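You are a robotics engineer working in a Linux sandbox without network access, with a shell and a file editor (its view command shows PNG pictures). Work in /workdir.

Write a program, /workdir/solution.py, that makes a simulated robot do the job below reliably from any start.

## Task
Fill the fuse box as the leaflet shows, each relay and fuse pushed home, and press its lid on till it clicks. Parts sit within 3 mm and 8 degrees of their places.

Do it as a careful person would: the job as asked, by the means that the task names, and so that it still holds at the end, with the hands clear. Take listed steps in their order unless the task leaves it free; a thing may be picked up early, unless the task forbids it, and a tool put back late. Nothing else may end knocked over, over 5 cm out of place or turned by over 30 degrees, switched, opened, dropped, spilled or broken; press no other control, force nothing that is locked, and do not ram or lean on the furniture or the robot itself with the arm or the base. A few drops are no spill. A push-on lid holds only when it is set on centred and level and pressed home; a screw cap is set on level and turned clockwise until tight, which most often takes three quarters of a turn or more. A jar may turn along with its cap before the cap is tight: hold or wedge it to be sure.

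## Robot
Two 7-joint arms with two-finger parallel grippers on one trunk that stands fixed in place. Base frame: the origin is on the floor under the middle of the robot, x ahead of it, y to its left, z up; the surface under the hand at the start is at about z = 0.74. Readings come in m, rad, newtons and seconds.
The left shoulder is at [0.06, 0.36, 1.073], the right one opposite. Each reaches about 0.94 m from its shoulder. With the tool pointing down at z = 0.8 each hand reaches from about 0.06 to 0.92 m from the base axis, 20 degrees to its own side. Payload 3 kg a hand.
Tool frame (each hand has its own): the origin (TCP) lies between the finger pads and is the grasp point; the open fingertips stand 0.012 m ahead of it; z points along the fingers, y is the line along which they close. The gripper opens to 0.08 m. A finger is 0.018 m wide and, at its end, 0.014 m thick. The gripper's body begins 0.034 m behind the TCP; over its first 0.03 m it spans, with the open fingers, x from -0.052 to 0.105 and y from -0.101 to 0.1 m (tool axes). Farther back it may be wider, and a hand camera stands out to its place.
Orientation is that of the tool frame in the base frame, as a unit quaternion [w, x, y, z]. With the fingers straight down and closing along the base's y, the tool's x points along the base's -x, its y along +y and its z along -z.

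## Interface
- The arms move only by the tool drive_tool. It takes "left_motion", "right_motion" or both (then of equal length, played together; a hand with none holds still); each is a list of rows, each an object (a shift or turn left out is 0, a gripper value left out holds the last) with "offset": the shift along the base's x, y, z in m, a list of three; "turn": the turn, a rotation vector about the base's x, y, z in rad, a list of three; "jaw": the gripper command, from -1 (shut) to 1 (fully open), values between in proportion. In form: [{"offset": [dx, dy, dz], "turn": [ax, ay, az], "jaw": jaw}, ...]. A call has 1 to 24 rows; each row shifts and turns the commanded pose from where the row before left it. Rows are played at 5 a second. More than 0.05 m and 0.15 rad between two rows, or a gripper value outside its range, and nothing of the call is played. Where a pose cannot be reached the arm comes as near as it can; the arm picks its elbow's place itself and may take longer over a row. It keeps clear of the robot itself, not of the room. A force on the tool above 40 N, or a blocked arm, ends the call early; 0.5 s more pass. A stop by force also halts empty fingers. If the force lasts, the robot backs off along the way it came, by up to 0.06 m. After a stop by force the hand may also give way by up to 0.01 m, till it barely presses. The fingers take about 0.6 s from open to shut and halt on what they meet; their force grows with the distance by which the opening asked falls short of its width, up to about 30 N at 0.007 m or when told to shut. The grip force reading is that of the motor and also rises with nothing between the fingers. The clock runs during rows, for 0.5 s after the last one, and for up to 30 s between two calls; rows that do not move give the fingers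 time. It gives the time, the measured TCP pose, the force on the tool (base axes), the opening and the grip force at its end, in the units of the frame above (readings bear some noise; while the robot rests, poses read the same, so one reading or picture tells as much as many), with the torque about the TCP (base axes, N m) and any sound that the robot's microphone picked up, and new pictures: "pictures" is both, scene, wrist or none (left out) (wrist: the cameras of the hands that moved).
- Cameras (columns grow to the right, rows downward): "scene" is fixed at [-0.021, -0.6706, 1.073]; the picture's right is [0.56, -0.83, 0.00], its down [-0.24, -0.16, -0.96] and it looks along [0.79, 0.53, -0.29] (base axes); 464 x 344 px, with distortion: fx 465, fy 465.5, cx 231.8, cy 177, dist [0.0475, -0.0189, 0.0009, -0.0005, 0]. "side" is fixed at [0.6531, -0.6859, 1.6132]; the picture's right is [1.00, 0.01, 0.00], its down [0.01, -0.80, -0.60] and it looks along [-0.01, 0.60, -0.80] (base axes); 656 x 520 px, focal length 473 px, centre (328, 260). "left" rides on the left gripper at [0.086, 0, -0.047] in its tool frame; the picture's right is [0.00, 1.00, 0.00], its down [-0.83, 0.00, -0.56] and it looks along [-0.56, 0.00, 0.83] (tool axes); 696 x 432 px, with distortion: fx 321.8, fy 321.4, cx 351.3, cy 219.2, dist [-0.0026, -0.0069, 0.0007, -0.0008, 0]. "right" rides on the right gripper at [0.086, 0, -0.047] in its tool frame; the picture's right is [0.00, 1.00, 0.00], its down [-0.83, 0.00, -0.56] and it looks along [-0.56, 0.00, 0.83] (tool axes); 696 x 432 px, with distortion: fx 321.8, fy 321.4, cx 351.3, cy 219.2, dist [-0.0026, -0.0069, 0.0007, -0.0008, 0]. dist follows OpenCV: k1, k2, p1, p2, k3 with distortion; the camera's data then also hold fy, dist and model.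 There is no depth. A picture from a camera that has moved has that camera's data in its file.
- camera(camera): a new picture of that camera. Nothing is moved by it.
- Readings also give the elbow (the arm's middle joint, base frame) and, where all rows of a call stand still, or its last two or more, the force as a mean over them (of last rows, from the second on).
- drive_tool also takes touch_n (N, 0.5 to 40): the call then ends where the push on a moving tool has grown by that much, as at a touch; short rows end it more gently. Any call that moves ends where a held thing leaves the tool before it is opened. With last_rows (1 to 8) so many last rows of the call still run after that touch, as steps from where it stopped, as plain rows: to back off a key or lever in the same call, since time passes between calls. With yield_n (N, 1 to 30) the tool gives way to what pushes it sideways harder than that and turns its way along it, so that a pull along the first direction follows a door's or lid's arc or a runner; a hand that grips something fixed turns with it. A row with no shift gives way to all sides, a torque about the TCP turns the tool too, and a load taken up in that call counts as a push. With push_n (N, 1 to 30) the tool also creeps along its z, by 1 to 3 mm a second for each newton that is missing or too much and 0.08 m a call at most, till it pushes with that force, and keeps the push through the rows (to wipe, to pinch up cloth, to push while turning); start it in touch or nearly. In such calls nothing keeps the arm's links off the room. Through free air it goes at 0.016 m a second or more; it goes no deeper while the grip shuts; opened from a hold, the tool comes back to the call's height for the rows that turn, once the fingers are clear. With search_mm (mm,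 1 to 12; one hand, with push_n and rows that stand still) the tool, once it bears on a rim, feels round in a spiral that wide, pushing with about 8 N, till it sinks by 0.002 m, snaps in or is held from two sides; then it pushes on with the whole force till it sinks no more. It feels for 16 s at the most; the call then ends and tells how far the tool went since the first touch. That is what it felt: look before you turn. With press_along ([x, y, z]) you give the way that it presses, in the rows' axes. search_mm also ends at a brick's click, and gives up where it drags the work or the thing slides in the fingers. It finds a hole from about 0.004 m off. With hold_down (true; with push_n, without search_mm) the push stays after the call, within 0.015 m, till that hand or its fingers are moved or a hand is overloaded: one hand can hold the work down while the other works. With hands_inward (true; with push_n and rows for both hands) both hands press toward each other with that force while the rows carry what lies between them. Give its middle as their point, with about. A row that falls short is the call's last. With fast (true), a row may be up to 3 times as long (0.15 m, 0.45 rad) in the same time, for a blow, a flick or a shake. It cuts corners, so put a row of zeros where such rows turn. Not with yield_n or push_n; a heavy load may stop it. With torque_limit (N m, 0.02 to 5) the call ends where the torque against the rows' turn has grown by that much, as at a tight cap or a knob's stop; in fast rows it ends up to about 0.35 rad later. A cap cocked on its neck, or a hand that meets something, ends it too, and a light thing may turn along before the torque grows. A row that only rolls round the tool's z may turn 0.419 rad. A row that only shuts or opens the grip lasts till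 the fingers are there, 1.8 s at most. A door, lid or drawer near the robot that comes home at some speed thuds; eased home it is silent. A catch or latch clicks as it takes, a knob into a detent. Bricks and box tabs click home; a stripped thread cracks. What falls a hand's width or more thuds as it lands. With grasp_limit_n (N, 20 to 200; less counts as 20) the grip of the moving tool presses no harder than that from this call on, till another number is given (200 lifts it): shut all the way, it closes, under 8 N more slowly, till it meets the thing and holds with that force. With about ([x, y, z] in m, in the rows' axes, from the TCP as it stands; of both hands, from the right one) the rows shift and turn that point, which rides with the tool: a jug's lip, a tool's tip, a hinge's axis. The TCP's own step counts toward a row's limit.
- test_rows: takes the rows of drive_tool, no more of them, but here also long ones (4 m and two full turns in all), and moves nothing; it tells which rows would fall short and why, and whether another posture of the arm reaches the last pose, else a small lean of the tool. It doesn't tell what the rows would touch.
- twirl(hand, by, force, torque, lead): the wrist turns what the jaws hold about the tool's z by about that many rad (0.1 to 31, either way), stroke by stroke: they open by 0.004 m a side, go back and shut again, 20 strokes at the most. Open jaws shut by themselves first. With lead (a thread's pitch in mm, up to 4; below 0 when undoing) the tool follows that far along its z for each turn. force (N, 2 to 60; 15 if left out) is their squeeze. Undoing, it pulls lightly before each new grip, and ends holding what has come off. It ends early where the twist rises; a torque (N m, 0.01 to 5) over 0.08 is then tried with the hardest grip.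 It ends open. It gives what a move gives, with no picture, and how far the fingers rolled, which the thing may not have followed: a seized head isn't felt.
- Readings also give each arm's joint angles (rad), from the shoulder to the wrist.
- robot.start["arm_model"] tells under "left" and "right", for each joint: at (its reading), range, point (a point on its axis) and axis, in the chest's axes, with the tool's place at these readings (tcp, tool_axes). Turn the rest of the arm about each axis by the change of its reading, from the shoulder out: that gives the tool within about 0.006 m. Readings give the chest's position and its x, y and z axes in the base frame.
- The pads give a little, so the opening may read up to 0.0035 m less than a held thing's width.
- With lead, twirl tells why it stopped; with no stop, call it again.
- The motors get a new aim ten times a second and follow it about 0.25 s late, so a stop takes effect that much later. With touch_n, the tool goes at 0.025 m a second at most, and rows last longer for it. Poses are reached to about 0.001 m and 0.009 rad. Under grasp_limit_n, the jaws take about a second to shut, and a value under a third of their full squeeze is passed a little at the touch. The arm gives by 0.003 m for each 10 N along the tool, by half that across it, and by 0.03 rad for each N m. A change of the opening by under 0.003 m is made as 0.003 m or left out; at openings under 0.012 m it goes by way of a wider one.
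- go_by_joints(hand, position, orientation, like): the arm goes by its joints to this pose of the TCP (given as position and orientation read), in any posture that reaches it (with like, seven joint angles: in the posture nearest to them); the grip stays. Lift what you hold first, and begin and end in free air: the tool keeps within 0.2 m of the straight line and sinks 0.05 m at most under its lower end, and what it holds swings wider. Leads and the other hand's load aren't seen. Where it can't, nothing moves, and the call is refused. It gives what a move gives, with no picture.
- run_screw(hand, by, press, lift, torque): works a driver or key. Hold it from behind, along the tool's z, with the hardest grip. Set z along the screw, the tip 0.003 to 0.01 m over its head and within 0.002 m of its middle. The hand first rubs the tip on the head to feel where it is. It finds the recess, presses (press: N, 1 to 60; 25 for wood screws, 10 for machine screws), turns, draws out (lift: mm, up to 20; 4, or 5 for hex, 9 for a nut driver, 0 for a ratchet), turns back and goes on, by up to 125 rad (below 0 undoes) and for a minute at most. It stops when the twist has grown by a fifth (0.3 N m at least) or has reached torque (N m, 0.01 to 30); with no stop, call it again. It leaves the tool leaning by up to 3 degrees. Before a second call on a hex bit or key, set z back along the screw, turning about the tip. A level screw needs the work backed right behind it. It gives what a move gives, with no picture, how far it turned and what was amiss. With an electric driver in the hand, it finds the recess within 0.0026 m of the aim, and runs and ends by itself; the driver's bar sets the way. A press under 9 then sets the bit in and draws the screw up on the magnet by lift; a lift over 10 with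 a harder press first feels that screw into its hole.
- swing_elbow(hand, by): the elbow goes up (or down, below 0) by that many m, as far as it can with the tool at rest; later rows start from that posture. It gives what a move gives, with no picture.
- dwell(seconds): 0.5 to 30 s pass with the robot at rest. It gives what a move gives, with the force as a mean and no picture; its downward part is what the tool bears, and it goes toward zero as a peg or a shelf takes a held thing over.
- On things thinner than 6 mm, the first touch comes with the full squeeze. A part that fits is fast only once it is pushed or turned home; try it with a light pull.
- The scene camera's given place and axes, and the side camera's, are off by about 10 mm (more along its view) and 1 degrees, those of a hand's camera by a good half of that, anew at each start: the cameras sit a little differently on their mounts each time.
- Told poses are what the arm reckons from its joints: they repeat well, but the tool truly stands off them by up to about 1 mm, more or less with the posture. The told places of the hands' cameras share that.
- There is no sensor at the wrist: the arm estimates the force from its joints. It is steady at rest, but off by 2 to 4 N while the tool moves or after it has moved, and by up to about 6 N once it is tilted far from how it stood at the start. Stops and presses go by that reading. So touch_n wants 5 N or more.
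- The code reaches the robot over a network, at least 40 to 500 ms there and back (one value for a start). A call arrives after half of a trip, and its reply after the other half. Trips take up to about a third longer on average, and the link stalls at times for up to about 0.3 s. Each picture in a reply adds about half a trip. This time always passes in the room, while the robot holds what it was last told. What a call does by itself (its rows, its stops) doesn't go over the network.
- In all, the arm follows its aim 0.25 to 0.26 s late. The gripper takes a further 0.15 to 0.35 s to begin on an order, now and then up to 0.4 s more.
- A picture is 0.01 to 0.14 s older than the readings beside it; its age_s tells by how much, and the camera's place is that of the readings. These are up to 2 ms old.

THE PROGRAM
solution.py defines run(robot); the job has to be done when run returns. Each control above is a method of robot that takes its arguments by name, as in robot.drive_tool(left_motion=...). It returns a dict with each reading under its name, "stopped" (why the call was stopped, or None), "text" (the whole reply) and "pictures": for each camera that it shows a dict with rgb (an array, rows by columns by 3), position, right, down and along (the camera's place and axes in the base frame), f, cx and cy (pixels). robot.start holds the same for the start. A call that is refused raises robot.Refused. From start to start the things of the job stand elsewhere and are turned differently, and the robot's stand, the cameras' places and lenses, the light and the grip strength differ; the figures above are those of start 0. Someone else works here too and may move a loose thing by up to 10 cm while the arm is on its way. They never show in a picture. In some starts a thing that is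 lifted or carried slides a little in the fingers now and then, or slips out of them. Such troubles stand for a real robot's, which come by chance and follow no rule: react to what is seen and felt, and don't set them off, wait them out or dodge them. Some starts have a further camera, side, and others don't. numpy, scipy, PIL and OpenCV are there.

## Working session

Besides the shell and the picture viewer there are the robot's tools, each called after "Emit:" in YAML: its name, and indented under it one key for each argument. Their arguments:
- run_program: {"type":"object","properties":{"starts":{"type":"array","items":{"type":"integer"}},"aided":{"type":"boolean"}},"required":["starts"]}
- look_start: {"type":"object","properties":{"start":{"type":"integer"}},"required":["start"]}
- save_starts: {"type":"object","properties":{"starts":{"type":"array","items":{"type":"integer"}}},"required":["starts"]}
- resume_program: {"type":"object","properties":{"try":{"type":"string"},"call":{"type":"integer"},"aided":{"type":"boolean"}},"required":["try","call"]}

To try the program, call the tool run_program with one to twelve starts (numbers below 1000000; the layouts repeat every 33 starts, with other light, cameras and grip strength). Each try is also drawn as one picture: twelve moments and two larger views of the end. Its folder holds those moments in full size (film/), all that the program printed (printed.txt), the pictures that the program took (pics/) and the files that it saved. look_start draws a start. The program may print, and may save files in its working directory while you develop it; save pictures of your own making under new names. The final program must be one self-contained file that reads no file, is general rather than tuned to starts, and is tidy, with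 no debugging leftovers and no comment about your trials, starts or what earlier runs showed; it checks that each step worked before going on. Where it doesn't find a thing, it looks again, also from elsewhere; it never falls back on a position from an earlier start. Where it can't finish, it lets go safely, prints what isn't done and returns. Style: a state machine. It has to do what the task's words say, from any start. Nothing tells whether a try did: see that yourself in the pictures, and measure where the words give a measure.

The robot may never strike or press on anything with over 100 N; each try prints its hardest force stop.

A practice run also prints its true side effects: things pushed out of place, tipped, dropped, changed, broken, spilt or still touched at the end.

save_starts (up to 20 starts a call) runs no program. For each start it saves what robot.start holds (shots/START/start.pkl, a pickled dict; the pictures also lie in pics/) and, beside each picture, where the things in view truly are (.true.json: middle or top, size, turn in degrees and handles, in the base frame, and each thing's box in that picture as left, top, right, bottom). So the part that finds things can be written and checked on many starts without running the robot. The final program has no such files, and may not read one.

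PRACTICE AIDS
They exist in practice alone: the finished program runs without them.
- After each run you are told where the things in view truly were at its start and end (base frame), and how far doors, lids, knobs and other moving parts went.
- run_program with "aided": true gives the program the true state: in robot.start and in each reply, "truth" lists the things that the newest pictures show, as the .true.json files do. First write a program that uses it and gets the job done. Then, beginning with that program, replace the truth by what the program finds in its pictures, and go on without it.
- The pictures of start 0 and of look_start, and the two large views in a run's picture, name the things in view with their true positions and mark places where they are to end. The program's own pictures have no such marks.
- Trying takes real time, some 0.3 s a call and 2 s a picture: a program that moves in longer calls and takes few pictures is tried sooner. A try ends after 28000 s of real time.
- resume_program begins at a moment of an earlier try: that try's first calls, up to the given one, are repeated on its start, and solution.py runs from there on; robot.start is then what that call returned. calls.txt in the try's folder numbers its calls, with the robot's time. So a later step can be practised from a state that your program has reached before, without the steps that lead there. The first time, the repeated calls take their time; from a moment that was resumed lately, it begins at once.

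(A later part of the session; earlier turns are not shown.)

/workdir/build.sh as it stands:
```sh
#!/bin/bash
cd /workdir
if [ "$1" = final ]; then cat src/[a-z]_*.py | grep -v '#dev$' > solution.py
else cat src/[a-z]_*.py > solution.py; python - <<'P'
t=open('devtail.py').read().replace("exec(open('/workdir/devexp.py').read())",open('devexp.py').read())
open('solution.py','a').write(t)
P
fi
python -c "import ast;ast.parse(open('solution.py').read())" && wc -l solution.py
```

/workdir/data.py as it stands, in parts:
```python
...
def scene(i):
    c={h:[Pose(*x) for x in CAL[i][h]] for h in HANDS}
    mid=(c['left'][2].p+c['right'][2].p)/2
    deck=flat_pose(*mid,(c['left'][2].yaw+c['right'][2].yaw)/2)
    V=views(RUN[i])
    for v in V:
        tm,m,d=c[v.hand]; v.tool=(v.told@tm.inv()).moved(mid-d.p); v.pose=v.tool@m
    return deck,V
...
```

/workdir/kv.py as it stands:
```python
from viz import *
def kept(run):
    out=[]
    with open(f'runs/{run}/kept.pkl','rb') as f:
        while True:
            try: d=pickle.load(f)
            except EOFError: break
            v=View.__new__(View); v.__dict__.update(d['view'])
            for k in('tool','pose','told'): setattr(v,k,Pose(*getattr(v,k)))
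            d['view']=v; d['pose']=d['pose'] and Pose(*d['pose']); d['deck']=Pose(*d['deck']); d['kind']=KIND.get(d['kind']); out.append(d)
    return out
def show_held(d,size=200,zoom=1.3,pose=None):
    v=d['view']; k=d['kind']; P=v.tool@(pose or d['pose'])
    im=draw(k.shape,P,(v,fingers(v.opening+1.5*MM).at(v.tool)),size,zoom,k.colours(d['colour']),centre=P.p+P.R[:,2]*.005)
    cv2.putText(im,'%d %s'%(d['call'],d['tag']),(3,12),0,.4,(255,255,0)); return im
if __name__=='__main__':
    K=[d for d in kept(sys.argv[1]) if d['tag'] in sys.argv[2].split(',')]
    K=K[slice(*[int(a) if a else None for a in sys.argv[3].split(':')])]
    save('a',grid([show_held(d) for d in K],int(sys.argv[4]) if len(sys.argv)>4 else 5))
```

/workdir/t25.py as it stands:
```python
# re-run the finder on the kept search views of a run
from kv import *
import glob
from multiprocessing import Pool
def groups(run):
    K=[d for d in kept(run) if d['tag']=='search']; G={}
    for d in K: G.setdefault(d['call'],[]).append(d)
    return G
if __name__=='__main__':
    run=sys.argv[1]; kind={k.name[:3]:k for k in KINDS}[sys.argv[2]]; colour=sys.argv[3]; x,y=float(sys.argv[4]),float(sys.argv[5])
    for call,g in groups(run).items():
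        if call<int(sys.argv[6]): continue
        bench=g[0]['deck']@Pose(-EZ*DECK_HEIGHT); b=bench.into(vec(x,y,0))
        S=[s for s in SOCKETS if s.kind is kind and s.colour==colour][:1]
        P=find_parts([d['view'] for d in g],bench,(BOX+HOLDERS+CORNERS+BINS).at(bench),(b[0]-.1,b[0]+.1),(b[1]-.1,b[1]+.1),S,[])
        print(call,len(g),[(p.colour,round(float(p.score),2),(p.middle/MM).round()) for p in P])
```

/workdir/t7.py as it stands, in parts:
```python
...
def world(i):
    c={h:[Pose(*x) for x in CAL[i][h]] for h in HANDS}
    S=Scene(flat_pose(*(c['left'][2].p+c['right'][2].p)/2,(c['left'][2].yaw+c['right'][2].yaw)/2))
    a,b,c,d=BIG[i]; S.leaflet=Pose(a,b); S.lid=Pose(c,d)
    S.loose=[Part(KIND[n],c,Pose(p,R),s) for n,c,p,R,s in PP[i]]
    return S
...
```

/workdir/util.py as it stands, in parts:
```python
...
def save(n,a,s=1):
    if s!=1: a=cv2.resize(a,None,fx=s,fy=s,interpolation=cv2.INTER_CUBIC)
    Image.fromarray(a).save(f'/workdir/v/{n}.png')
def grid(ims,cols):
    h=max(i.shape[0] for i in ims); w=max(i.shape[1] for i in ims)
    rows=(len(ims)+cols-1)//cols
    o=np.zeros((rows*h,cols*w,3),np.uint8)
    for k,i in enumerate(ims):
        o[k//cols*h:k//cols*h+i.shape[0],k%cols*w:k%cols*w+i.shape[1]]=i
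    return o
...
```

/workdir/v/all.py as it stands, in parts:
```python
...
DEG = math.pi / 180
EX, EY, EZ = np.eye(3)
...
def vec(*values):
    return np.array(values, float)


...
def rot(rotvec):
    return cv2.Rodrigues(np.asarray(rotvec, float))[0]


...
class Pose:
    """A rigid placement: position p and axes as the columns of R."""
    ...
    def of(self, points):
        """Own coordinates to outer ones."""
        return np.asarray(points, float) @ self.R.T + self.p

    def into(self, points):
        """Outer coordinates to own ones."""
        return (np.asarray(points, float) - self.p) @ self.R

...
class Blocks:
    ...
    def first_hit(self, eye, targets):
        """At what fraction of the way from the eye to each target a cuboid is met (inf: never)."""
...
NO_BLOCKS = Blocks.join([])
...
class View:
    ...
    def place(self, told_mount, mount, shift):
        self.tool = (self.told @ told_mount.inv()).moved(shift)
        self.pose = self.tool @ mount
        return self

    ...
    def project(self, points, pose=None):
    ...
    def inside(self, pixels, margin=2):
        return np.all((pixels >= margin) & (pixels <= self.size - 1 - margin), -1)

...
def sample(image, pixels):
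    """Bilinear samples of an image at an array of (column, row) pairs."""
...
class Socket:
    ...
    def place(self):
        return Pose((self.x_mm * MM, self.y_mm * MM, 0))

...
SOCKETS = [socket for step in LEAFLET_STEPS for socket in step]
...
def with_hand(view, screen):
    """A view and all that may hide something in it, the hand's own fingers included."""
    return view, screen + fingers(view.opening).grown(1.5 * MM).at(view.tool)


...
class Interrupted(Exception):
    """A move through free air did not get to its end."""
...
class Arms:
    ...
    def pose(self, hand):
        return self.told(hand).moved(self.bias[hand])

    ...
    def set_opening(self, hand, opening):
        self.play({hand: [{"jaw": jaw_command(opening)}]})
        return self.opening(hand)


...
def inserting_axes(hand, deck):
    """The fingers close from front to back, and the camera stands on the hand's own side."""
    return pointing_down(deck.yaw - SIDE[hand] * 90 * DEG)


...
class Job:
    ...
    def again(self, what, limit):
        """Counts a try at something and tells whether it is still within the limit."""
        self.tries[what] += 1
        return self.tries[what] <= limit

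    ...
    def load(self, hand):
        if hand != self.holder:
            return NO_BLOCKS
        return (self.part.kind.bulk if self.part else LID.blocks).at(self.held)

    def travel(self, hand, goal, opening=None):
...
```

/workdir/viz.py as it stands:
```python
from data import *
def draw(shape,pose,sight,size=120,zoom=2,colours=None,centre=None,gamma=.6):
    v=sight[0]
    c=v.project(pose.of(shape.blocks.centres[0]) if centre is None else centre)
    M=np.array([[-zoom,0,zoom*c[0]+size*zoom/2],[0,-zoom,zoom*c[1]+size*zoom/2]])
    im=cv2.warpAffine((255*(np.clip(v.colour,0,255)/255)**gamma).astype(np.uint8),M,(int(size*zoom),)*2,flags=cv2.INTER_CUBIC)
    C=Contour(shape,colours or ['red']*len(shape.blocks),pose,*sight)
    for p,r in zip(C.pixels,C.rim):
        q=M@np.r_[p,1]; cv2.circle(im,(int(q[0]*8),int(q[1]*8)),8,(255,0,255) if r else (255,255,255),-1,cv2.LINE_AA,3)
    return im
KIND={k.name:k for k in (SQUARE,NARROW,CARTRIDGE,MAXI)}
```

View /workdir/v/a.png

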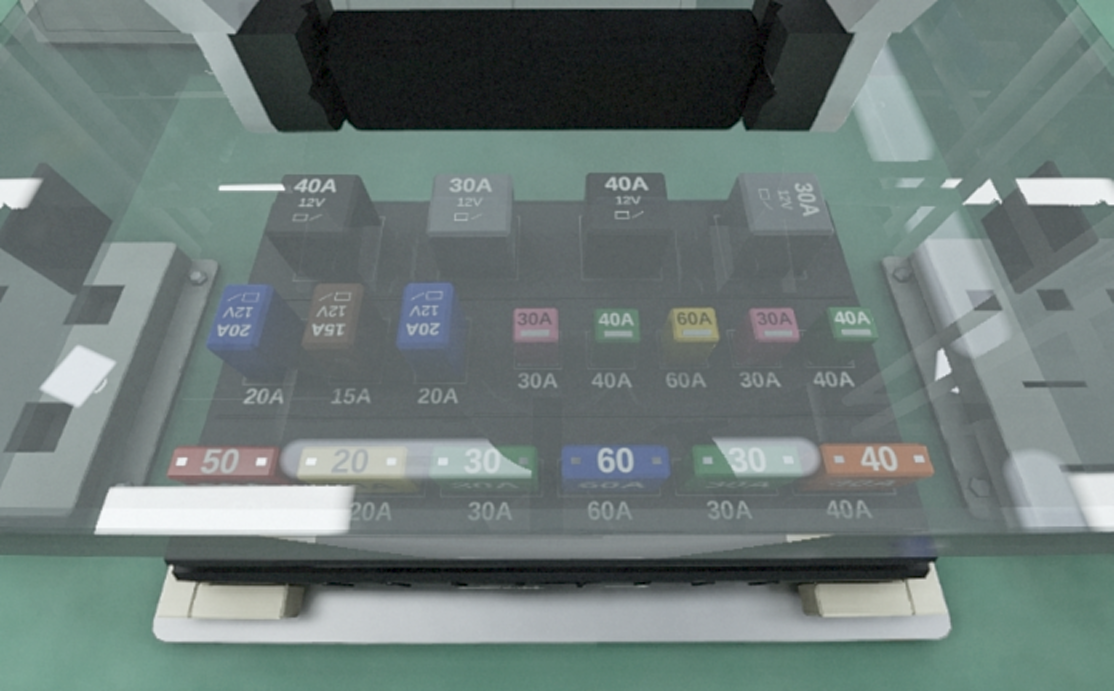

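```bash
cd /workdir && ls start0 start0/pics shots | head -40; ls v | head -80; python - <<'E'
import json,glob
f=sorted(glob.glob('/workdir/shots/0/pics/*.true.json'))
print(f)
d=json.load(open(f[-1])); print(json.dumps(d)[:1500])
E
```

```text
shots:
0
1
10
11
12
13
14
15
16
17
18
19
2
20
21
22
23
24
25
26
27
28
29
3
30
31
32
4
5
6
7
8
9

start0:
pics

start0/pics:
000_left.json
a.png
all.py
b.png
g0.png
g1.png
g2.png
r0.png
s0.png
sd0.png
sd1.png
sd2.png
['/workdir/shots/0/pics/000_left.true.json', '/workdir/shots/0/pics/000_right.true.json', '/workdir/shots/0/pics/000_scene.true.json', '/workdir/shots/0/pics/000_side.true.json']
{"time_s": 0.0, "things": [{"name": "square relay", "centre": [0.673, 0.345, 0.754], "size": [0.028, 0.028, 0.037], "yaw": -75.0, "tilt": 90, "foot_top_z": [0.74, 0.768], "box": [333, 148, 345, 163]}, {"name": "square relay", "centre": [0.764, -0.128, 0.754], "size": [0.028, 0.028, 0.037], "yaw": -171.0, "tilt": 90, "foot_top_z": [0.74, 0.768], "box": [374, 289, 393, 307]}, {"name": "square relay", "centre": [0.738, 0.312, 0.754], "size": [0.028, 0.028, 0.037], "yaw": 67.0, "tilt": 90, "foot_top_z": [0.74, 0.768], "box": [356, 157, 369, 173]}, {"name": "square relay", "centre": [0.785, 0.008, 0.754], "size": [0.028, 0.028, 0.037], "yaw": -113.0, "tilt": 90, "foot_top_z": [0.74, 0.768], "box": [382, 239, 397, 258]}, {"name": "narrow relay", "centre": [0.786, 0.143, 0.748], "size": [0.023, 0.016, 0.037], "yaw": -112.0, "tilt": 90, "foot_top_z": [0.74, 0.755], "box": [377, 204, 393, 216]}, {"name": "narrow relay", "centre": [0.492, -0.003, 0.748], "size": [0.023, 0.016, 0.037], "yaw": 152.0, "tilt": 90, "foot_top_z": [0.74, 0.755], "box": [257, 247, 272, 263]}, {"name": "narrow relay", "centre": [0.696, 0.102, 0.752], "size": [0.023, 0.016, 0.037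], "yaw": -165.0, "tilt": 89, "foot_top_z": [0.743, 0.76], "box": [343, 213, 355, 225]}, {"name": "cartridge fuse", "centre": [0.438, -0.225, 0.746], "size": [0.012, 0.014, 0.027], "yaw": -131.0, "tilt": 90, "foot_top_z": [0.74, 0.752], "box": [221, 333, 235, 347]}, {"name": "cartridge fuse", "centre": [0.503, -0.127, 0.746], "size": [0.
```

View /workdir/start0/pics/000_side.png

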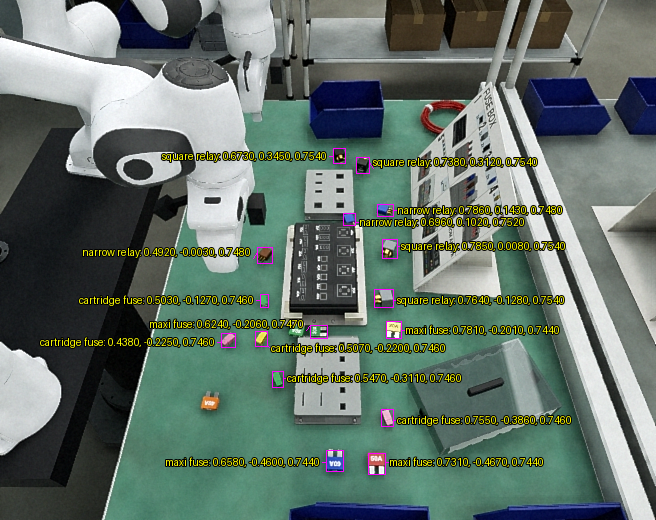

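```bash
cd /workdir && export OMP_NUM_THREADS=1 && python - <<'E'
from t7 import *
from kv import kept
import glob
best=[]
for run in sorted(glob.glob('runs/01[5-8]_start*/kept.pkl')):
    run=run.split('/')[1]; i=int(run.split('start')[1]); S=world(i)
    F=S.leaflet@Pose(R=rot(EY*21*DEG))
    C=F.of(np.array([[0,y,z] for y in(-.2,.2) for z in(.02,.29)]))
    try: K=kept(run)
    except Exception: continue
    for d in K:
        v=d['view']
        if np.all(v.pose.into(C)[:,2]>.05) and v.inside(v.project(C)).all():
            best.append((cv2.contourArea(cv2.convexHull(v.project(C).astype(np.float32))),run,d['call'],v,F))
    best=sorted(best,key=lambda b:-b[0])[:3]
print([b[:3] for b in best])
if best:
    _,_,_,v,F=best[0]
    a,b=np.meshgrid(np.arange(.22,-.22,-.0004),np.arange(.32,-.01,-.0004))
    save('a',sample(v.rgb,v.project(F.of(np.stack([0*a,a,b],-1)))))
E
ls runs | head -30; ls runs/00[1-4]*/pics | head -60
```

```text
[]
003_start0
004_start0
005_start0
005_start1
005_start2
005_start3
006_start0
007_start0
007_start6
008_start1
008_start10
008_start11
008_start12
008_start13
008_start2
008_start3
008_start4
008_start5
008_start7
008_start8
008_start9
009_start14
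009_start15
009_start16
009_start17
009_start18
009_start19
009_start20
009_start21
009_start22
runs/003_start0/pics:
000_left.json
000_left.png
000_right.json
000_right.png
000_scene.json
000_scene.png
000_side.json
000_side.png
003_left.json
003_left.png
006_left.json
006_left.png
008_left.json
008_left.png
011_left.json
011_left.png
013_left.json
013_left.png
017_right.json
017_right.png
020_right.json
020_right.png
022_right.json
022_right.png
024_right.json
024_right.png
027_right.json
027_right.png
029_right.json
029_right.png
030_scene.json
030_scene.png

runs/004_start0/pics:
000_left.json
000_left.png
000_right.json
000_right.png
000_scene.json
000_scene.png
000_side.json
000_side.png
006_right.json
006_right.png
012_right.json
012_right.png
015_right.json
015_right.png
032_right.json
032_right.png
033_left.json
033_left.png
034_side.json
034_side.png
035_scene.json
035_scene.png
050_right.json
050_right.png
052_left.json
```

```bash
cd /workdir && export OMP_NUM_THREADS=1 && python - <<'E'
from t7 import *
best=[]
for i in range(33):
    S=world(i); deck,V=scene(i)
    F=S.leaflet@Pose(R=rot(EY*21*DEG))
    G=F.of(np.array([[0,y,z] for y in np.linspace(-.2,.2,9) for z in np.linspace(.02,.29,7)]))
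    for v in V:
        ok=(v.pose.into(G)[:,2]>.05)&v.inside(v.project(G))&np.isinf(with_hand(v,NO_BLOCKS)[1].first_hit(v.pose.p,G))
        best.append((ok.mean()**2/np.linalg.norm(v.pose.p-G.mean(0)),i,v.tag,v,F))
    best=sorted(best,key=lambda b:-b[0])[:3]
print([b[:3] for b in best])
_,_,_,v,F=best[0]
a,b=np.meshgrid(np.arange(.22,-.22,-.0004),np.arange(.32,-.01,-.0004))
save('a',sample(v.rgb,v.project(F.of(np.stack([0*a,a,b],-1)))))
E
```

```text
[(np.float64(1.3128499828587572), 5, 'start'), (np.float64(1.1638999412922153), 11, 'first'), (np.float64(1.136629483770922), 7, 'start')]
```

View /workdir/v/a.png

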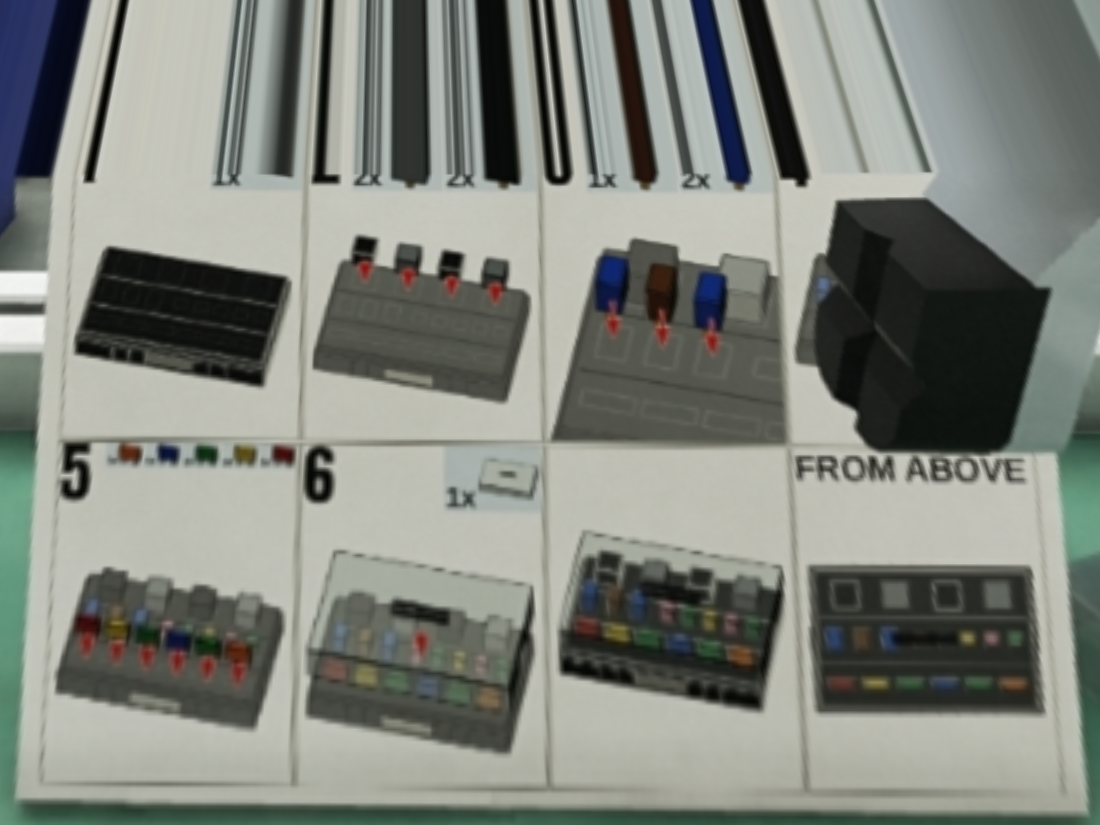

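```bash
cd /workdir && cp devexp.py devexp_plain.py && cat > devexp.py <<'E'
def checkpoint(job,state):
    if job.given_up or job.tries['recover']>18: raise RuntimeError('dev abort')
RNG=np.random.default_rng()
SAB=[int(RNG.integers(0,4)),int(RNG.integers(4,7)),int(RNG.integers(7,12)),int(RNG.integers(12,15)),int(RNG.integers(15,18))]
def dev_offset(job):
    if SOCKETS.index(job.socket) in SAB and job.again(('sab',job.socket),1):
        hand=job.holder; deck=job.scene.deck
        P=Pose(deck.of(job.socket.place.p+vec(RNG.uniform(-.04,.0),RNG.uniform(-.02,.02),.055+.022)),inserting_axes(hand,deck)@rot(RNG.normal(0,.1,3)))
        job.travel(hand,P); job.arms.set_opening(hand,.05); job.arms.set_opening(hand,0)
        raise Interrupted('SAB%d'%SOCKETS.index(job.socket))
    return np.zeros(3)
E
cp devexp.py devexp_sab.py; ./build.sh
```

```text
2186 solution.py
```

Emit:
run_program:
  starts: [3,30,13,14,19,20]

```text
start 3: the program ran to its end; ended at 1888 s after 1083 calls; force stops 0; side effects: none; picture: runs/019_start3/film.png
truly, at the start (base frame, m): square relay middle [0.744, 0.076, 0.754], turned 32.0 degrees; square relay middle [0.747, 0.188, 0.754], turned -90.0 degrees; square relay middle [0.512, 0.287, 0.755], turned -127.0 degrees; square relay middle [0.45, -0.013, 0.754], turned -178.0 degrees; narrow relay middle [0.637, 0.101, 0.752], turned -90.0 degrees; narrow relay middle [0.419, 0.352, 0.748], turned 92.0 degrees; narrow relay middle [0.688, 0.292, 0.748], turned -84.0 degrees; cartridge fuse middle [0.445, -0.233, 0.746], turned 20.0 degrees; cartridge fuse middle [0.491, -0.356, 0.746], turned -98.0 degrees; cartridge fuse middle [0.62, -0.435, 0.746], turned -91.0 degrees; cartridge fuse middle [0.765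, -0.093, 0.746], turned 56.0 degrees; cartridge fuse middle [0.455, 0.053, 0.746], turned 164.0 degrees; maxi fuse middle [0.749, -0.15, 0.744], turned -58.0 degrees; maxi fuse middle [0.393, -0.147, 0.744], turned 176.0 degrees; maxi fuse middle [0.731, -0.213, 0.744], turned -113.0 degrees; maxi fuse middle [0.388, -0.092, 0.744], turned 162.0 degrees
truly, at the end (base frame, m): square relay middle [0.629, 0.031, 0.798], turned 180.0 degrees; square relay middle [0.629, -0.131, 0.798], turned 0.0 degrees; square relay middle [0.629, -0.077, 0.798], turned 180.0 degrees; square relay middle [0.629, -0.023, 0.798], turned 180.0 degrees; narrow relay middle [0.585, -0.013, 0.798], turned 0.0 degrees; narrow relay middle [0.585, 0.016, 0.798], turned 0.0 degrees; narrow relay middle [0.585, 0.045, 0.798], turned 0.0 degrees; cartridge fuse middle [0.585, -0.046, 0.795], turned 180.0 degrees; cartridge fuse middle [0.585, -0.071, 0.796], turned -179.0 degrees; cartridge fuse middle [0.585, -0.096, 0.795], turned -180.0 degrees; cartridge fuse middle [0.585, -0.122, 0.796], turned 180.0 degrees; cartridge fuse middle [0.585, -0.146, 0.796], turned 180.0 degrees; maxi fuse middle [0.541, 0.04, 0.794], turned 180.0 degrees; maxi fuse middle [0.541, 0.004, 0.794], turned 180.0 degrees; maxi fuse middle [0.541, -0.104, 0.794], turned 180.0 degrees; maxi fuse middle [0.541, -0.068, 0.794], turned 180.0 degrees
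All parts are pushed home and the lid is on.
seated 18 snaps 19 clock 1887.7 real 2169 INT INSERT 210 SAB3; FOUND 219 False [('grey', 'squ', 0.57, [552, -129, 805], [1.0, -0.0, 0.0])]; INT INSERT 281 SAB4; FOUND 291 False [('blue', 'nar', 0.9, [584, 18, 802], [-0.1, 1.0, 0.0])]; INT INSERT 468 SAB7; FOUND 477 False [('pink', 'car', 0.81, [545, -71, 799], [1.0, 0.0, -0.0])]; NOTAKE 503 False 0.0133; INT INSERT 759 SAB12; FOUND 767 False [('red', 'max', 0.97, [545, 8, 797], [1.0, -0.0, 0.2])]; INT INSERT 984 SAB17; LID True [0.200 -0.200 -1.300]

start 30: the program ran to its end; ended at 2129 s after 1167 calls; force stops 2, the hardest at 40 N; side effects: none; picture: runs/019_start30/film.png
truly, at the start (base frame, m): square relay middle [0.742, 0.119, 0.754], turned 43.0 degrees; square relay middle [0.42, -0.011, 0.754], turned -69.0 degrees; square relay middle [0.726, 0.008, 0.754], turned -173.0 degrees; square relay middle [0.714, -0.207, 0.754], turned -97.0 degrees; narrow relay middle [0.704, 0.231, 0.748], turned -19.0 degrees; narrow relay middle [0.35, 0.065, 0.748], turned 68.0 degrees; narrow relay middle [0.652, 0.276, 0.748], turned -98.0 degrees; cartridge fuse middle [0.389, -0.372, 0.746], turned 148.0 degrees; cartridge fuse middle [0.469, -0.214, 0.746], turned 5.0 degrees; cartridge fuse middle [0.473, -0.084, 0.747], turned 172.0 degrees; cartridge fuse middle [0.613, -0.536, 0.746], turned -130.0 degrees; cartridge fuse middle [0.629, -0.462, 0.746], turned -11.0 degrees; maxi fuse middle [0.37, -0.232, 0.744], turned -58.0 degrees; maxi fuse middle [0.692, -0.298, 0.744], turned 84.0 degrees; maxi fuse middle [0.396, -0.135, 0.744], turned -132.0 degrees; maxi fuse middle [0.625, -0.254, 0.749], turned 90.0 degrees
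truly, at the end (base frame, m): square relay middle [0.629, -0.127, 0.798], turned 0.0 degrees; square relay middle [0.629, -0.073, 0.798], turned -180.0 degrees; square relay middle [0.629, -0.019, 0.798], turned -180.0 degrees; square relay middle [0.629, -0.181, 0.798], turned -180.0 degrees; narrow relay middle [0.584, -0.005, 0.798], turned 0.0 degrees; narrow relay middle [0.585, -0.034, 0.798], turned 0.0 degrees; narrow relay middle [0.585, -0.063, 0.798], turned 180.0 degrees; cartridge fuse middle [0.585, -0.096, 0.796], turned -180.0 degrees; cartridge fuse middle [0.585, -0.121, 0.796], turned -180.0 degrees; cartridge fuse middle [0.585, -0.146, 0.796], turned 180.0 degrees; cartridge fuse middle [0.585, -0.171, 0.796], turned 180.0 degrees; cartridge fuse middle [0.585, -0.196, 0.795], turned -180.0 degrees; maxi fuse middle [0.54, -0.01, 0.794], turned -180.0 degrees; maxi fuse middle [0.54, -0.046, 0.794], turned -180.0 degrees; maxi fuse middle [0.541, -0.154, 0.794], turned -180.0 degrees; maxi fuse middle [0.541, -0.118, 0.794], turned 0.0 degrees
All parts are pushed home and the lid is on.
seated 18 snaps 19 clock 2128.8 real 2526 INT INSERT 155 SAB2; FOUND 163 False [('black', 'squ', 0.58, [523, -154, 805], [1.0, -0.0, -0.1])]; SLID 181; NOHAND 181; INT INSERT 313 SAB5; FOUND 321 False [('brown', 'nar', 0.85, [598, -38, 803], [1.0, -0.0, 0.0])]; DRAG nar True [-126.0 34.0] [-126.0 35.0] 20; FOUND 341 False [('brown', 'nar', 0.86, [591, -35, 803], [1.0, 0.1, 0.0])]; DRAG nar True [-126.0 34.0] [-125.0 34.0] 20; FOUND 360 False [('brown', 'nar', 0.83, [591, -35, 803], [1.0, 0.1, 0.0])]; DRAG nar True [-126.0 34.0] [-125.0 36.0] 20; FOUND 379 False [('brown', 'nar', 0.78, [571, -31, 802], [1.0, -0.0, 0.0])]; INT INSERT 516 SAB7; FOUND 524 False [('pink',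 'car', 0.91, [576, -135, 798], [1.0, 0.1, -0.1])]; SLID 540; NOHAND 569; INT INSERT 795 SAB12; FOUND 803 False [('red', 'max', 0.94, [557, -48, 795], [1.0, -0.0, 0.1])]; DRAG max True [-95.0 0.0] [-95.0 0.0] 20; INT INSERT 1037 SAB16; LID True [-0.100 0.300 -1.7]

start 13: the program ran to its end; ended at 2382 s after 1318 calls; force stops 0; side effects: none; picture: runs/019_start13/film.png
truly, at the start (base frame, m): square relay middle [0.713, 0.213, 0.754], turned 52.0 degrees; square relay middle [0.431, 0.033, 0.754], turned -16.0 degrees; square relay middle [0.448, 0.094, 0.754], turned 171.0 degrees; square relay middle [0.685, 0.124, 0.754], turned -171.0 degrees; narrow relay middle [0.721, 0.033, 0.748], turned 62.0 degrees; narrow relay middle [0.617, 0.335, 0.748], turned -122.0 degrees; narrow relay middle [0.742, 0.092, 0.748], turned -153.0 degrees; cartridge fuse middle [0.593, -0.469, 0.746], turned 139.0 degrees; cartridge fuse middle [0.477, -0.45, 0.746], turned 35.0 degrees; cartridge fuse middle [0.39, -0.265, 0.746], turned -33.0 degrees; cartridge fuse middle [0.796, -0.184, 0.746], turned 7.0 degrees; cartridge fuse middle [0.41, -0.158, 0.746], turned 36.0 degrees; maxi fuse middle [0.515, -0.198, 0.747], turned -94.0 degrees; maxi fuse middle [0.754, -0.262, 0.744], turned 100.0 degrees; maxi fuse middle [0.562, -0.201, 0.749], turned 92.0 degrees; maxi fuse middle [0.734, -0.082, 0.744], turned -105.0 degrees
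truly, at the end (base frame, m): square relay middle [0.629, -0.077, 0.798], turned -90.0 degrees; square relay middle [0.629, -0.023, 0.798], turned 0.0 degrees; square relay middle [0.629, 0.031, 0.798], turned 180.0 degrees; square relay middle [0.629, -0.131, 0.798], turned 180.0 degrees; narrow relay middle [0.585, 0.045, 0.798], turned 0.0 degrees; narrow relay middle [0.585, 0.016, 0.798], turned 180.0 degrees; narrow relay middle [0.585, -0.013, 0.798], turned 180.0 degrees; cartridge fuse middle [0.584, -0.121, 0.796], turned 179.0 degrees; cartridge fuse middle [0.585, -0.071, 0.796], turned 180.0 degrees; cartridge fuse middle [0.585, -0.096, 0.796], turned 180.0 degrees; cartridge fuse middle [0.585, -0.046, 0.796], turned 180.0 degrees; cartridge fuse middle [0.585, -0.146, 0.795], turned 180.0 degrees; maxi fuse middle [0.541, 0.04, 0.794], turned 180.0 degrees; maxi fuse middle [0.541, 0.004, 0.794], turned 180.0 degrees; maxi fuse middle [0.541, -0.104, 0.794], turned 0.0 degrees; maxi fuse middle [0.541, -0.068, 0.794], turned 0.0 degrees
All parts are pushed home and the lid is on.
seated 18 snaps 19 clock 2381.6 real 2680 INT PICK 54 slip; INT INSERT 120 SAB1; FOUND 128 False [('grey', 'squ', 0.57, [574, -51, 805], [1.0, -0.0, 0.0])]; INT INSERT 380 SAB6; FOUND 389 False [('blue', 'nar', 0.92, [577, -44, 800], [-0.2, 1.0, -0.0])]; INT INSERT 537 SAB8; FOUND 546 False [('green', 'car', 0.86, [561, -79, 809], [-0.0, 0.0, 1.0])]; PRESS False 8.4; BLOCKED 634; UNSEEN 637; FOUND 644 False [('green', 'car', 0.88, [589, -67, 809], [0.0, 0.0, 1.0])]; INT INSERT 986 SAB14; INT INSERT 1068 slip; INT INSERT 1159 SAB16; FOUND 1168 False [('green', 'max', 0.75, [528, -27, 802], [-0.0, -0.0, 1.0])]; LID True [-0.600 0.300 -1.7]

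start 14: the program ran to its end; ended at 607 s after 298 calls; force stops 0; side effects: none; picture: runs/019_start14/film.png
truly, at the start (base frame, m): square relay middle [0.748, 0.244, 0.754], turned -72.0 degrees; square relay middle [0.768, 0.322, 0.754], turned -149.0 degrees; square relay middle [0.749, 0.169, 0.754], turned 95.0 degrees; square relay middle [0.428, 0.371, 0.754], turned -75.0 degrees; narrow relay middle [0.702, 0.353, 0.748], turned 134.0 degrees; narrow relay middle [0.679, 0.227, 0.748], turned 20.0 degrees; narrow relay middle [0.457, 0.216, 0.748], turned 66.0 degrees; cartridge fuse middle [0.727, -0.325, 0.746], turned -112.0 degrees; cartridge fuse middle [0.515, -0.174, 0.746], turned 72.0 degrees; cartridge fuse middle [0.341, -0.299, 0.746], turned 11.0 degrees; cartridge fuse middle [0.84, -0.15, 0.746], turned -90.0 degrees; cartridge fuse middle [0.691, -0.044, 0.746], turned -111.0 degrees; maxi fuse middle [0.728, -0.113, 0.744], turned -74.0 degrees; maxi fuse middle [0.458, -0.222, 0.744], turned -105.0 degrees; maxi fuse middle [0.759, -0.027, 0.744], turned 50.0 degrees; maxi fuse middle [0.54, -0.396, 0.744], turned -44.0 degrees
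truly, at the end (base frame, m): square relay middle [0.603, -0.085, 0.804], turned 154.0 degrees; square relay middle [0.629, 0.027, 0.798], turned 180.0 degrees; square relay middle [0.629, 0.081, 0.798], turned -180.0 degrees; square relay middle [0.428, 0.371, 0.754], turned -75.0 degrees; narrow relay middle [0.702, 0.353, 0.748], turned 134.0 degrees; narrow relay middle [0.679, 0.227, 0.748], turned 20.0 degrees; narrow relay middle [0.457, 0.216, 0.748], turned 66.0 degrees; cartridge fuse middle [0.727, -0.325, 0.746], turned -112.0 degrees; cartridge fuse middle [0.496, -0.163, 0.746], turned 72.0 degrees; cartridge fuse middle [0.341, -0.299, 0.746], turned 11.0 degrees; cartridge fuse middle [0.819, -0.186, 0.746], turned -89.0 degrees; cartridge fuse middle [0.691, -0.044, 0.746], turned -111.0 degrees; maxi fuse middle [0.728, -0.113, 0.744], turned -74.0 degrees; maxi fuse middle [0.458, -0.222, 0.744], turned -105.0 degrees; maxi fuse middle [0.759, -0.027, 0.744], turned 50.0 degrees; maxi fuse middle [0.54, -0.396, 0.744], turned -44.0 degrees
seated 2 snaps 2 clock 606.8 real 959 DRAG car True [-17.0 10.0] [-16.0 10.0] 20; DRAG car True [-20.0 -35.0] [-20.0 -32.0] 24; INT INSERT 212 SAB2; FOUND 223 False []; FOUND 259 True []; FOUND 295 True []; Traceback (most recent call last):
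  File "solution.py", line 2184, in run
    try: job.run()
         ~~~~~~~^^
  File "solution.py", line 1599, in run
    checkpoint(self, state)  #dev
    ~~~~~~~~~~^^^^^^^^^^^^^
  File "solution.py", line 2171, in checkpoint
    if job.given_up or job.tries['recover']>18: raise RuntimeError('dev abort')
                                                ^^^^^^^^^^^^^^^^^^^^^^^^^^^^^^^
RuntimeError: dev abort

start 19: the program ran to its end; ended at 1887 s after 1045 calls; force stops 0; side effects: none; picture: runs/019_start19/film.png
truly, at the start (base frame, m): square relay middle [0.441, -0.105, 0.754], turned -82.0 degrees; square relay middle [0.726, 0.098, 0.754], turned 37.0 degrees; square relay middle [0.496, 0.175, 0.754], turned 111.0 degrees; square relay middle [0.721, 0.169, 0.754], turned -46.0 degrees; narrow relay middle [0.434, 0.207, 0.748], turned 164.0 degrees; narrow relay middle [0.52, 0.311, 0.748], turned 88.0 degrees; narrow relay middle [0.38, 0.028, 0.748], turned 42.0 degrees; cartridge fuse middle [0.649, -0.202, 0.747], turned -82.0 degrees; cartridge fuse middle [0.71, -0.067, 0.746], turned -25.0 degrees; cartridge fuse middle [0.462, -0.415, 0.746], turned 101.0 degrees; cartridge fuse middle [0.722, -0.295, 0.746], turned 82.0 degrees; cartridge fuse middle [0.777, -0.275, 0.746], turned -126.0 degrees; maxi fuse middle [0.409, -0.324, 0.744], turned -154.0 degrees; maxi fuse middle [0.357, -0.237, 0.744], turned -137.0 degrees; maxi fuse middle [0.701, -0.014, 0.744], turned 85.0 degrees; maxi fuse middle [0.704, -0.355, 0.744], turned 81.0 degrees
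truly, at the end (base frame, m): square relay middle [0.628, 0.031, 0.798], turned 180.0 degrees; square relay middle [0.629, -0.023, 0.798], turned 180.0 degrees; square relay middle [0.629, -0.077, 0.798], turned 180.0 degrees; square relay middle [0.628, -0.131, 0.798], turned -90.0 degrees; narrow relay middle [0.584, -0.012, 0.798], turned 180.0 degrees; narrow relay middle [0.584, 0.017, 0.798], turned 0.0 degrees; narrow relay middle [0.584, 0.045, 0.798], turned 1.0 degrees; cartridge fuse middle [0.584, -0.121, 0.796], turned 0.0 degrees; cartridge fuse middle [0.584, -0.071, 0.796], turned 179.0 degrees; cartridge fuse middle [0.584, -0.096, 0.796], turned -180.0 degrees; cartridge fuse middle [0.584, -0.046, 0.796], turned -180.0 degrees; cartridge fuse middle [0.584, -0.146, 0.795], turned 180.0 degrees; maxi fuse middle [0.54, 0.04, 0.794], turned 180.0 degrees; maxi fuse middle [0.54, 0.004, 0.794], turned 0.0 degrees; maxi fuse middle [0.54, -0.104, 0.794], turned 180.0 degrees; maxi fuse middle [0.54, -0.068, 0.794], turned 180.0 degrees
All parts are pushed home and the lid is on.
seated 18 snaps 19 clock 1886.7 real 2225 INT INSERT 204 SAB3; FOUND 212 False [('grey', 'squ', 0.71, [638, -157, 805], [1.0, -0.0, 0.0])]; INT INSERT 329 SAB6; FOUND 338 False [('blue', 'nar', 0.75, [542, -76, 801], [0.2, 1.0, 0.1])]; INT INSERT 570 SAB11; FOUND 579 False [('green', 'car', 0.95, [553, -109, 798], [1.0, 0.0, -0.2])]; INT INSERT 732 SAB13; INT INSERT 949 SAB17; LID True [-0.600 0.300 -1.6]

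start 20: the program ran to its end; ended at 1382 s after 526 calls; force stops 5, the hardest at 50 N; side effects: none; picture: runs/019_start20/film.png
truly, at the start (base frame, m): square relay middle [0.455, 0.46, 0.754], turned 51.0 degrees; square relay middle [0.451, 0.165, 0.754], turned 45.0 degrees; square relay middle [0.693, 0.188, 0.758], turned 4.0 degrees; square relay middle [0.658, 0.261, 0.762], turned -173.0 degrees; narrow relay middle [0.737, 0.271, 0.748], turned 161.0 degrees; narrow relay middle [0.549, 0.505, 0.748], turned -122.0 degrees; narrow relay middle [0.5, 0.257, 0.748], turned 138.0 degrees; cartridge fuse middle [0.729, 0.125, 0.746], turned 153.0 degrees; cartridge fuse middle [0.767, 0.171, 0.746], turned -101.0 degrees; cartridge fuse middle [0.74, -0.009, 0.746], turned -40.0 degrees; cartridge fuse middle [0.424, 0.092, 0.746], turned -65.0 degrees; cartridge fuse middle [0.706, 0.07, 0.746], turned -87.0 degrees; maxi fuse middle [0.466, -0.211, 0.744], turned 24.0 degrees; maxi fuse middle [0.762, -0.081, 0.744], turned 37.0 degrees; maxi fuse middle [0.617, -0.335, 0.744], turned 117.0 degrees; maxi fuse middle [0.602, -0.054, 0.749], turned -96.0 degrees
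truly, at the end (base frame, m): square relay middle [0.629, 0.181, 0.798], turned 180.0 degrees; square relay middle [0.391, 0.177, 0.754], turned -166.0 degrees; square relay middle [0.425, 0.121, 0.754], turned 175.0 degrees; square relay middle [0.629, 0.127, 0.798], turned 180.0 degrees; narrow relay middle [0.737, 0.271, 0.748], turned 161.0 degrees; narrow relay middle [0.549, 0.505, 0.748], turned -122.0 degrees; narrow relay middle [0.5, 0.257, 0.748], turned 138.0 degrees; cartridge fuse middle [0.729, 0.125, 0.746], turned 153.0 degrees; cartridge fuse middle [0.767, 0.171, 0.746], turned -101.0 degrees; cartridge fuse middle [0.74, -0.009, 0.746], turned -40.0 degrees; cartridge fuse middle [0.443, 0.045, 0.746], turned -100.0 degrees; cartridge fuse middle [0.706, 0.07, 0.746], turned -87.0 degrees; maxi fuse middle [0.466, -0.211, 0.744], turned 24.0 degrees; maxi fuse middle [0.762, -0.081, 0.744], turned 37.0 degrees; maxi fuse middle [0.617, -0.335, 0.744], turned 117.0 degrees; maxi fuse middle [0.602, -0.054, 0.749], turned -96.0 degrees
seated 2 snaps 2 clock 1380.6 real 1958 INT INSERT 106 SAB1; FOUND 115 False []; INT INSERT 209 the force on the t; INT INSERT 253 the force on the t; INT INSERT 295 the force on the t; INT INSERT 341 the force on the t; INT INSERT 387 the force on the t; INT PICK 414 slip; FOUND 423 False []; FOUND 458 True [('grey', 'squ', 0.64, [641, 83, 804], [1.0, -0.0, -0.0])]; FOUND 518 True []; Traceback (most recent call last):
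  File "solution.py", line 2184, in run
    try: job.run()
         ~~~~~~~^^
  File "solution.py", line 1599, in run
    checkpoint(self, state)  #dev
    ~~~~~~~~~~^^^^^^^^^^^^^
  File "solution.py", line 2171, in checkpoint
    if job.given_up or job.tries['recover']>18: raise RuntimeError('dev abort')
                                                ^^^^^^^^^^^^^^^^^^^^^^^^^^^^^^^
RuntimeError: dev abort
```

```bash
cd /workdir && export OMP_NUM_THREADS=1 && cat > t27.py <<'E'
from t25 import *
CASES=[('019_start14',223,'black',(0.603,-0.085,0.804)),('019_start20',115,'grey',(0.641,0.083,0.804)),('019_start3',219,'grey',(.552,-.129,.805)),('019_start30',163,'black',(.523,-.154,.805)),('019_start13',128,'grey',(.574,-.051,.805)),('019_start19',212,'grey',(.638,-.157,.805))]
if __name__=='__main__':
  ims=[]
  for run,call,col,p in CASES[:4]:
    for d in groups(run)[call]:
        v=d['view']; c=v.project(vec(*p)); z=3.2; s=110
        M=np.array([[-z,0,z*c[0]+s*z/2],[0,-z,z*c[1]+s*z/2]])
        ims.append(cv2.warpAffine((255*(np.clip(v.colour,0,255)/255)**.6).astype(np.uint8),M,(int(s*z),)*2,flags=cv2.INTER_CUBIC))
  save('a',grid(ims,3))
E
python t27.py
```

```text
(no output)
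```

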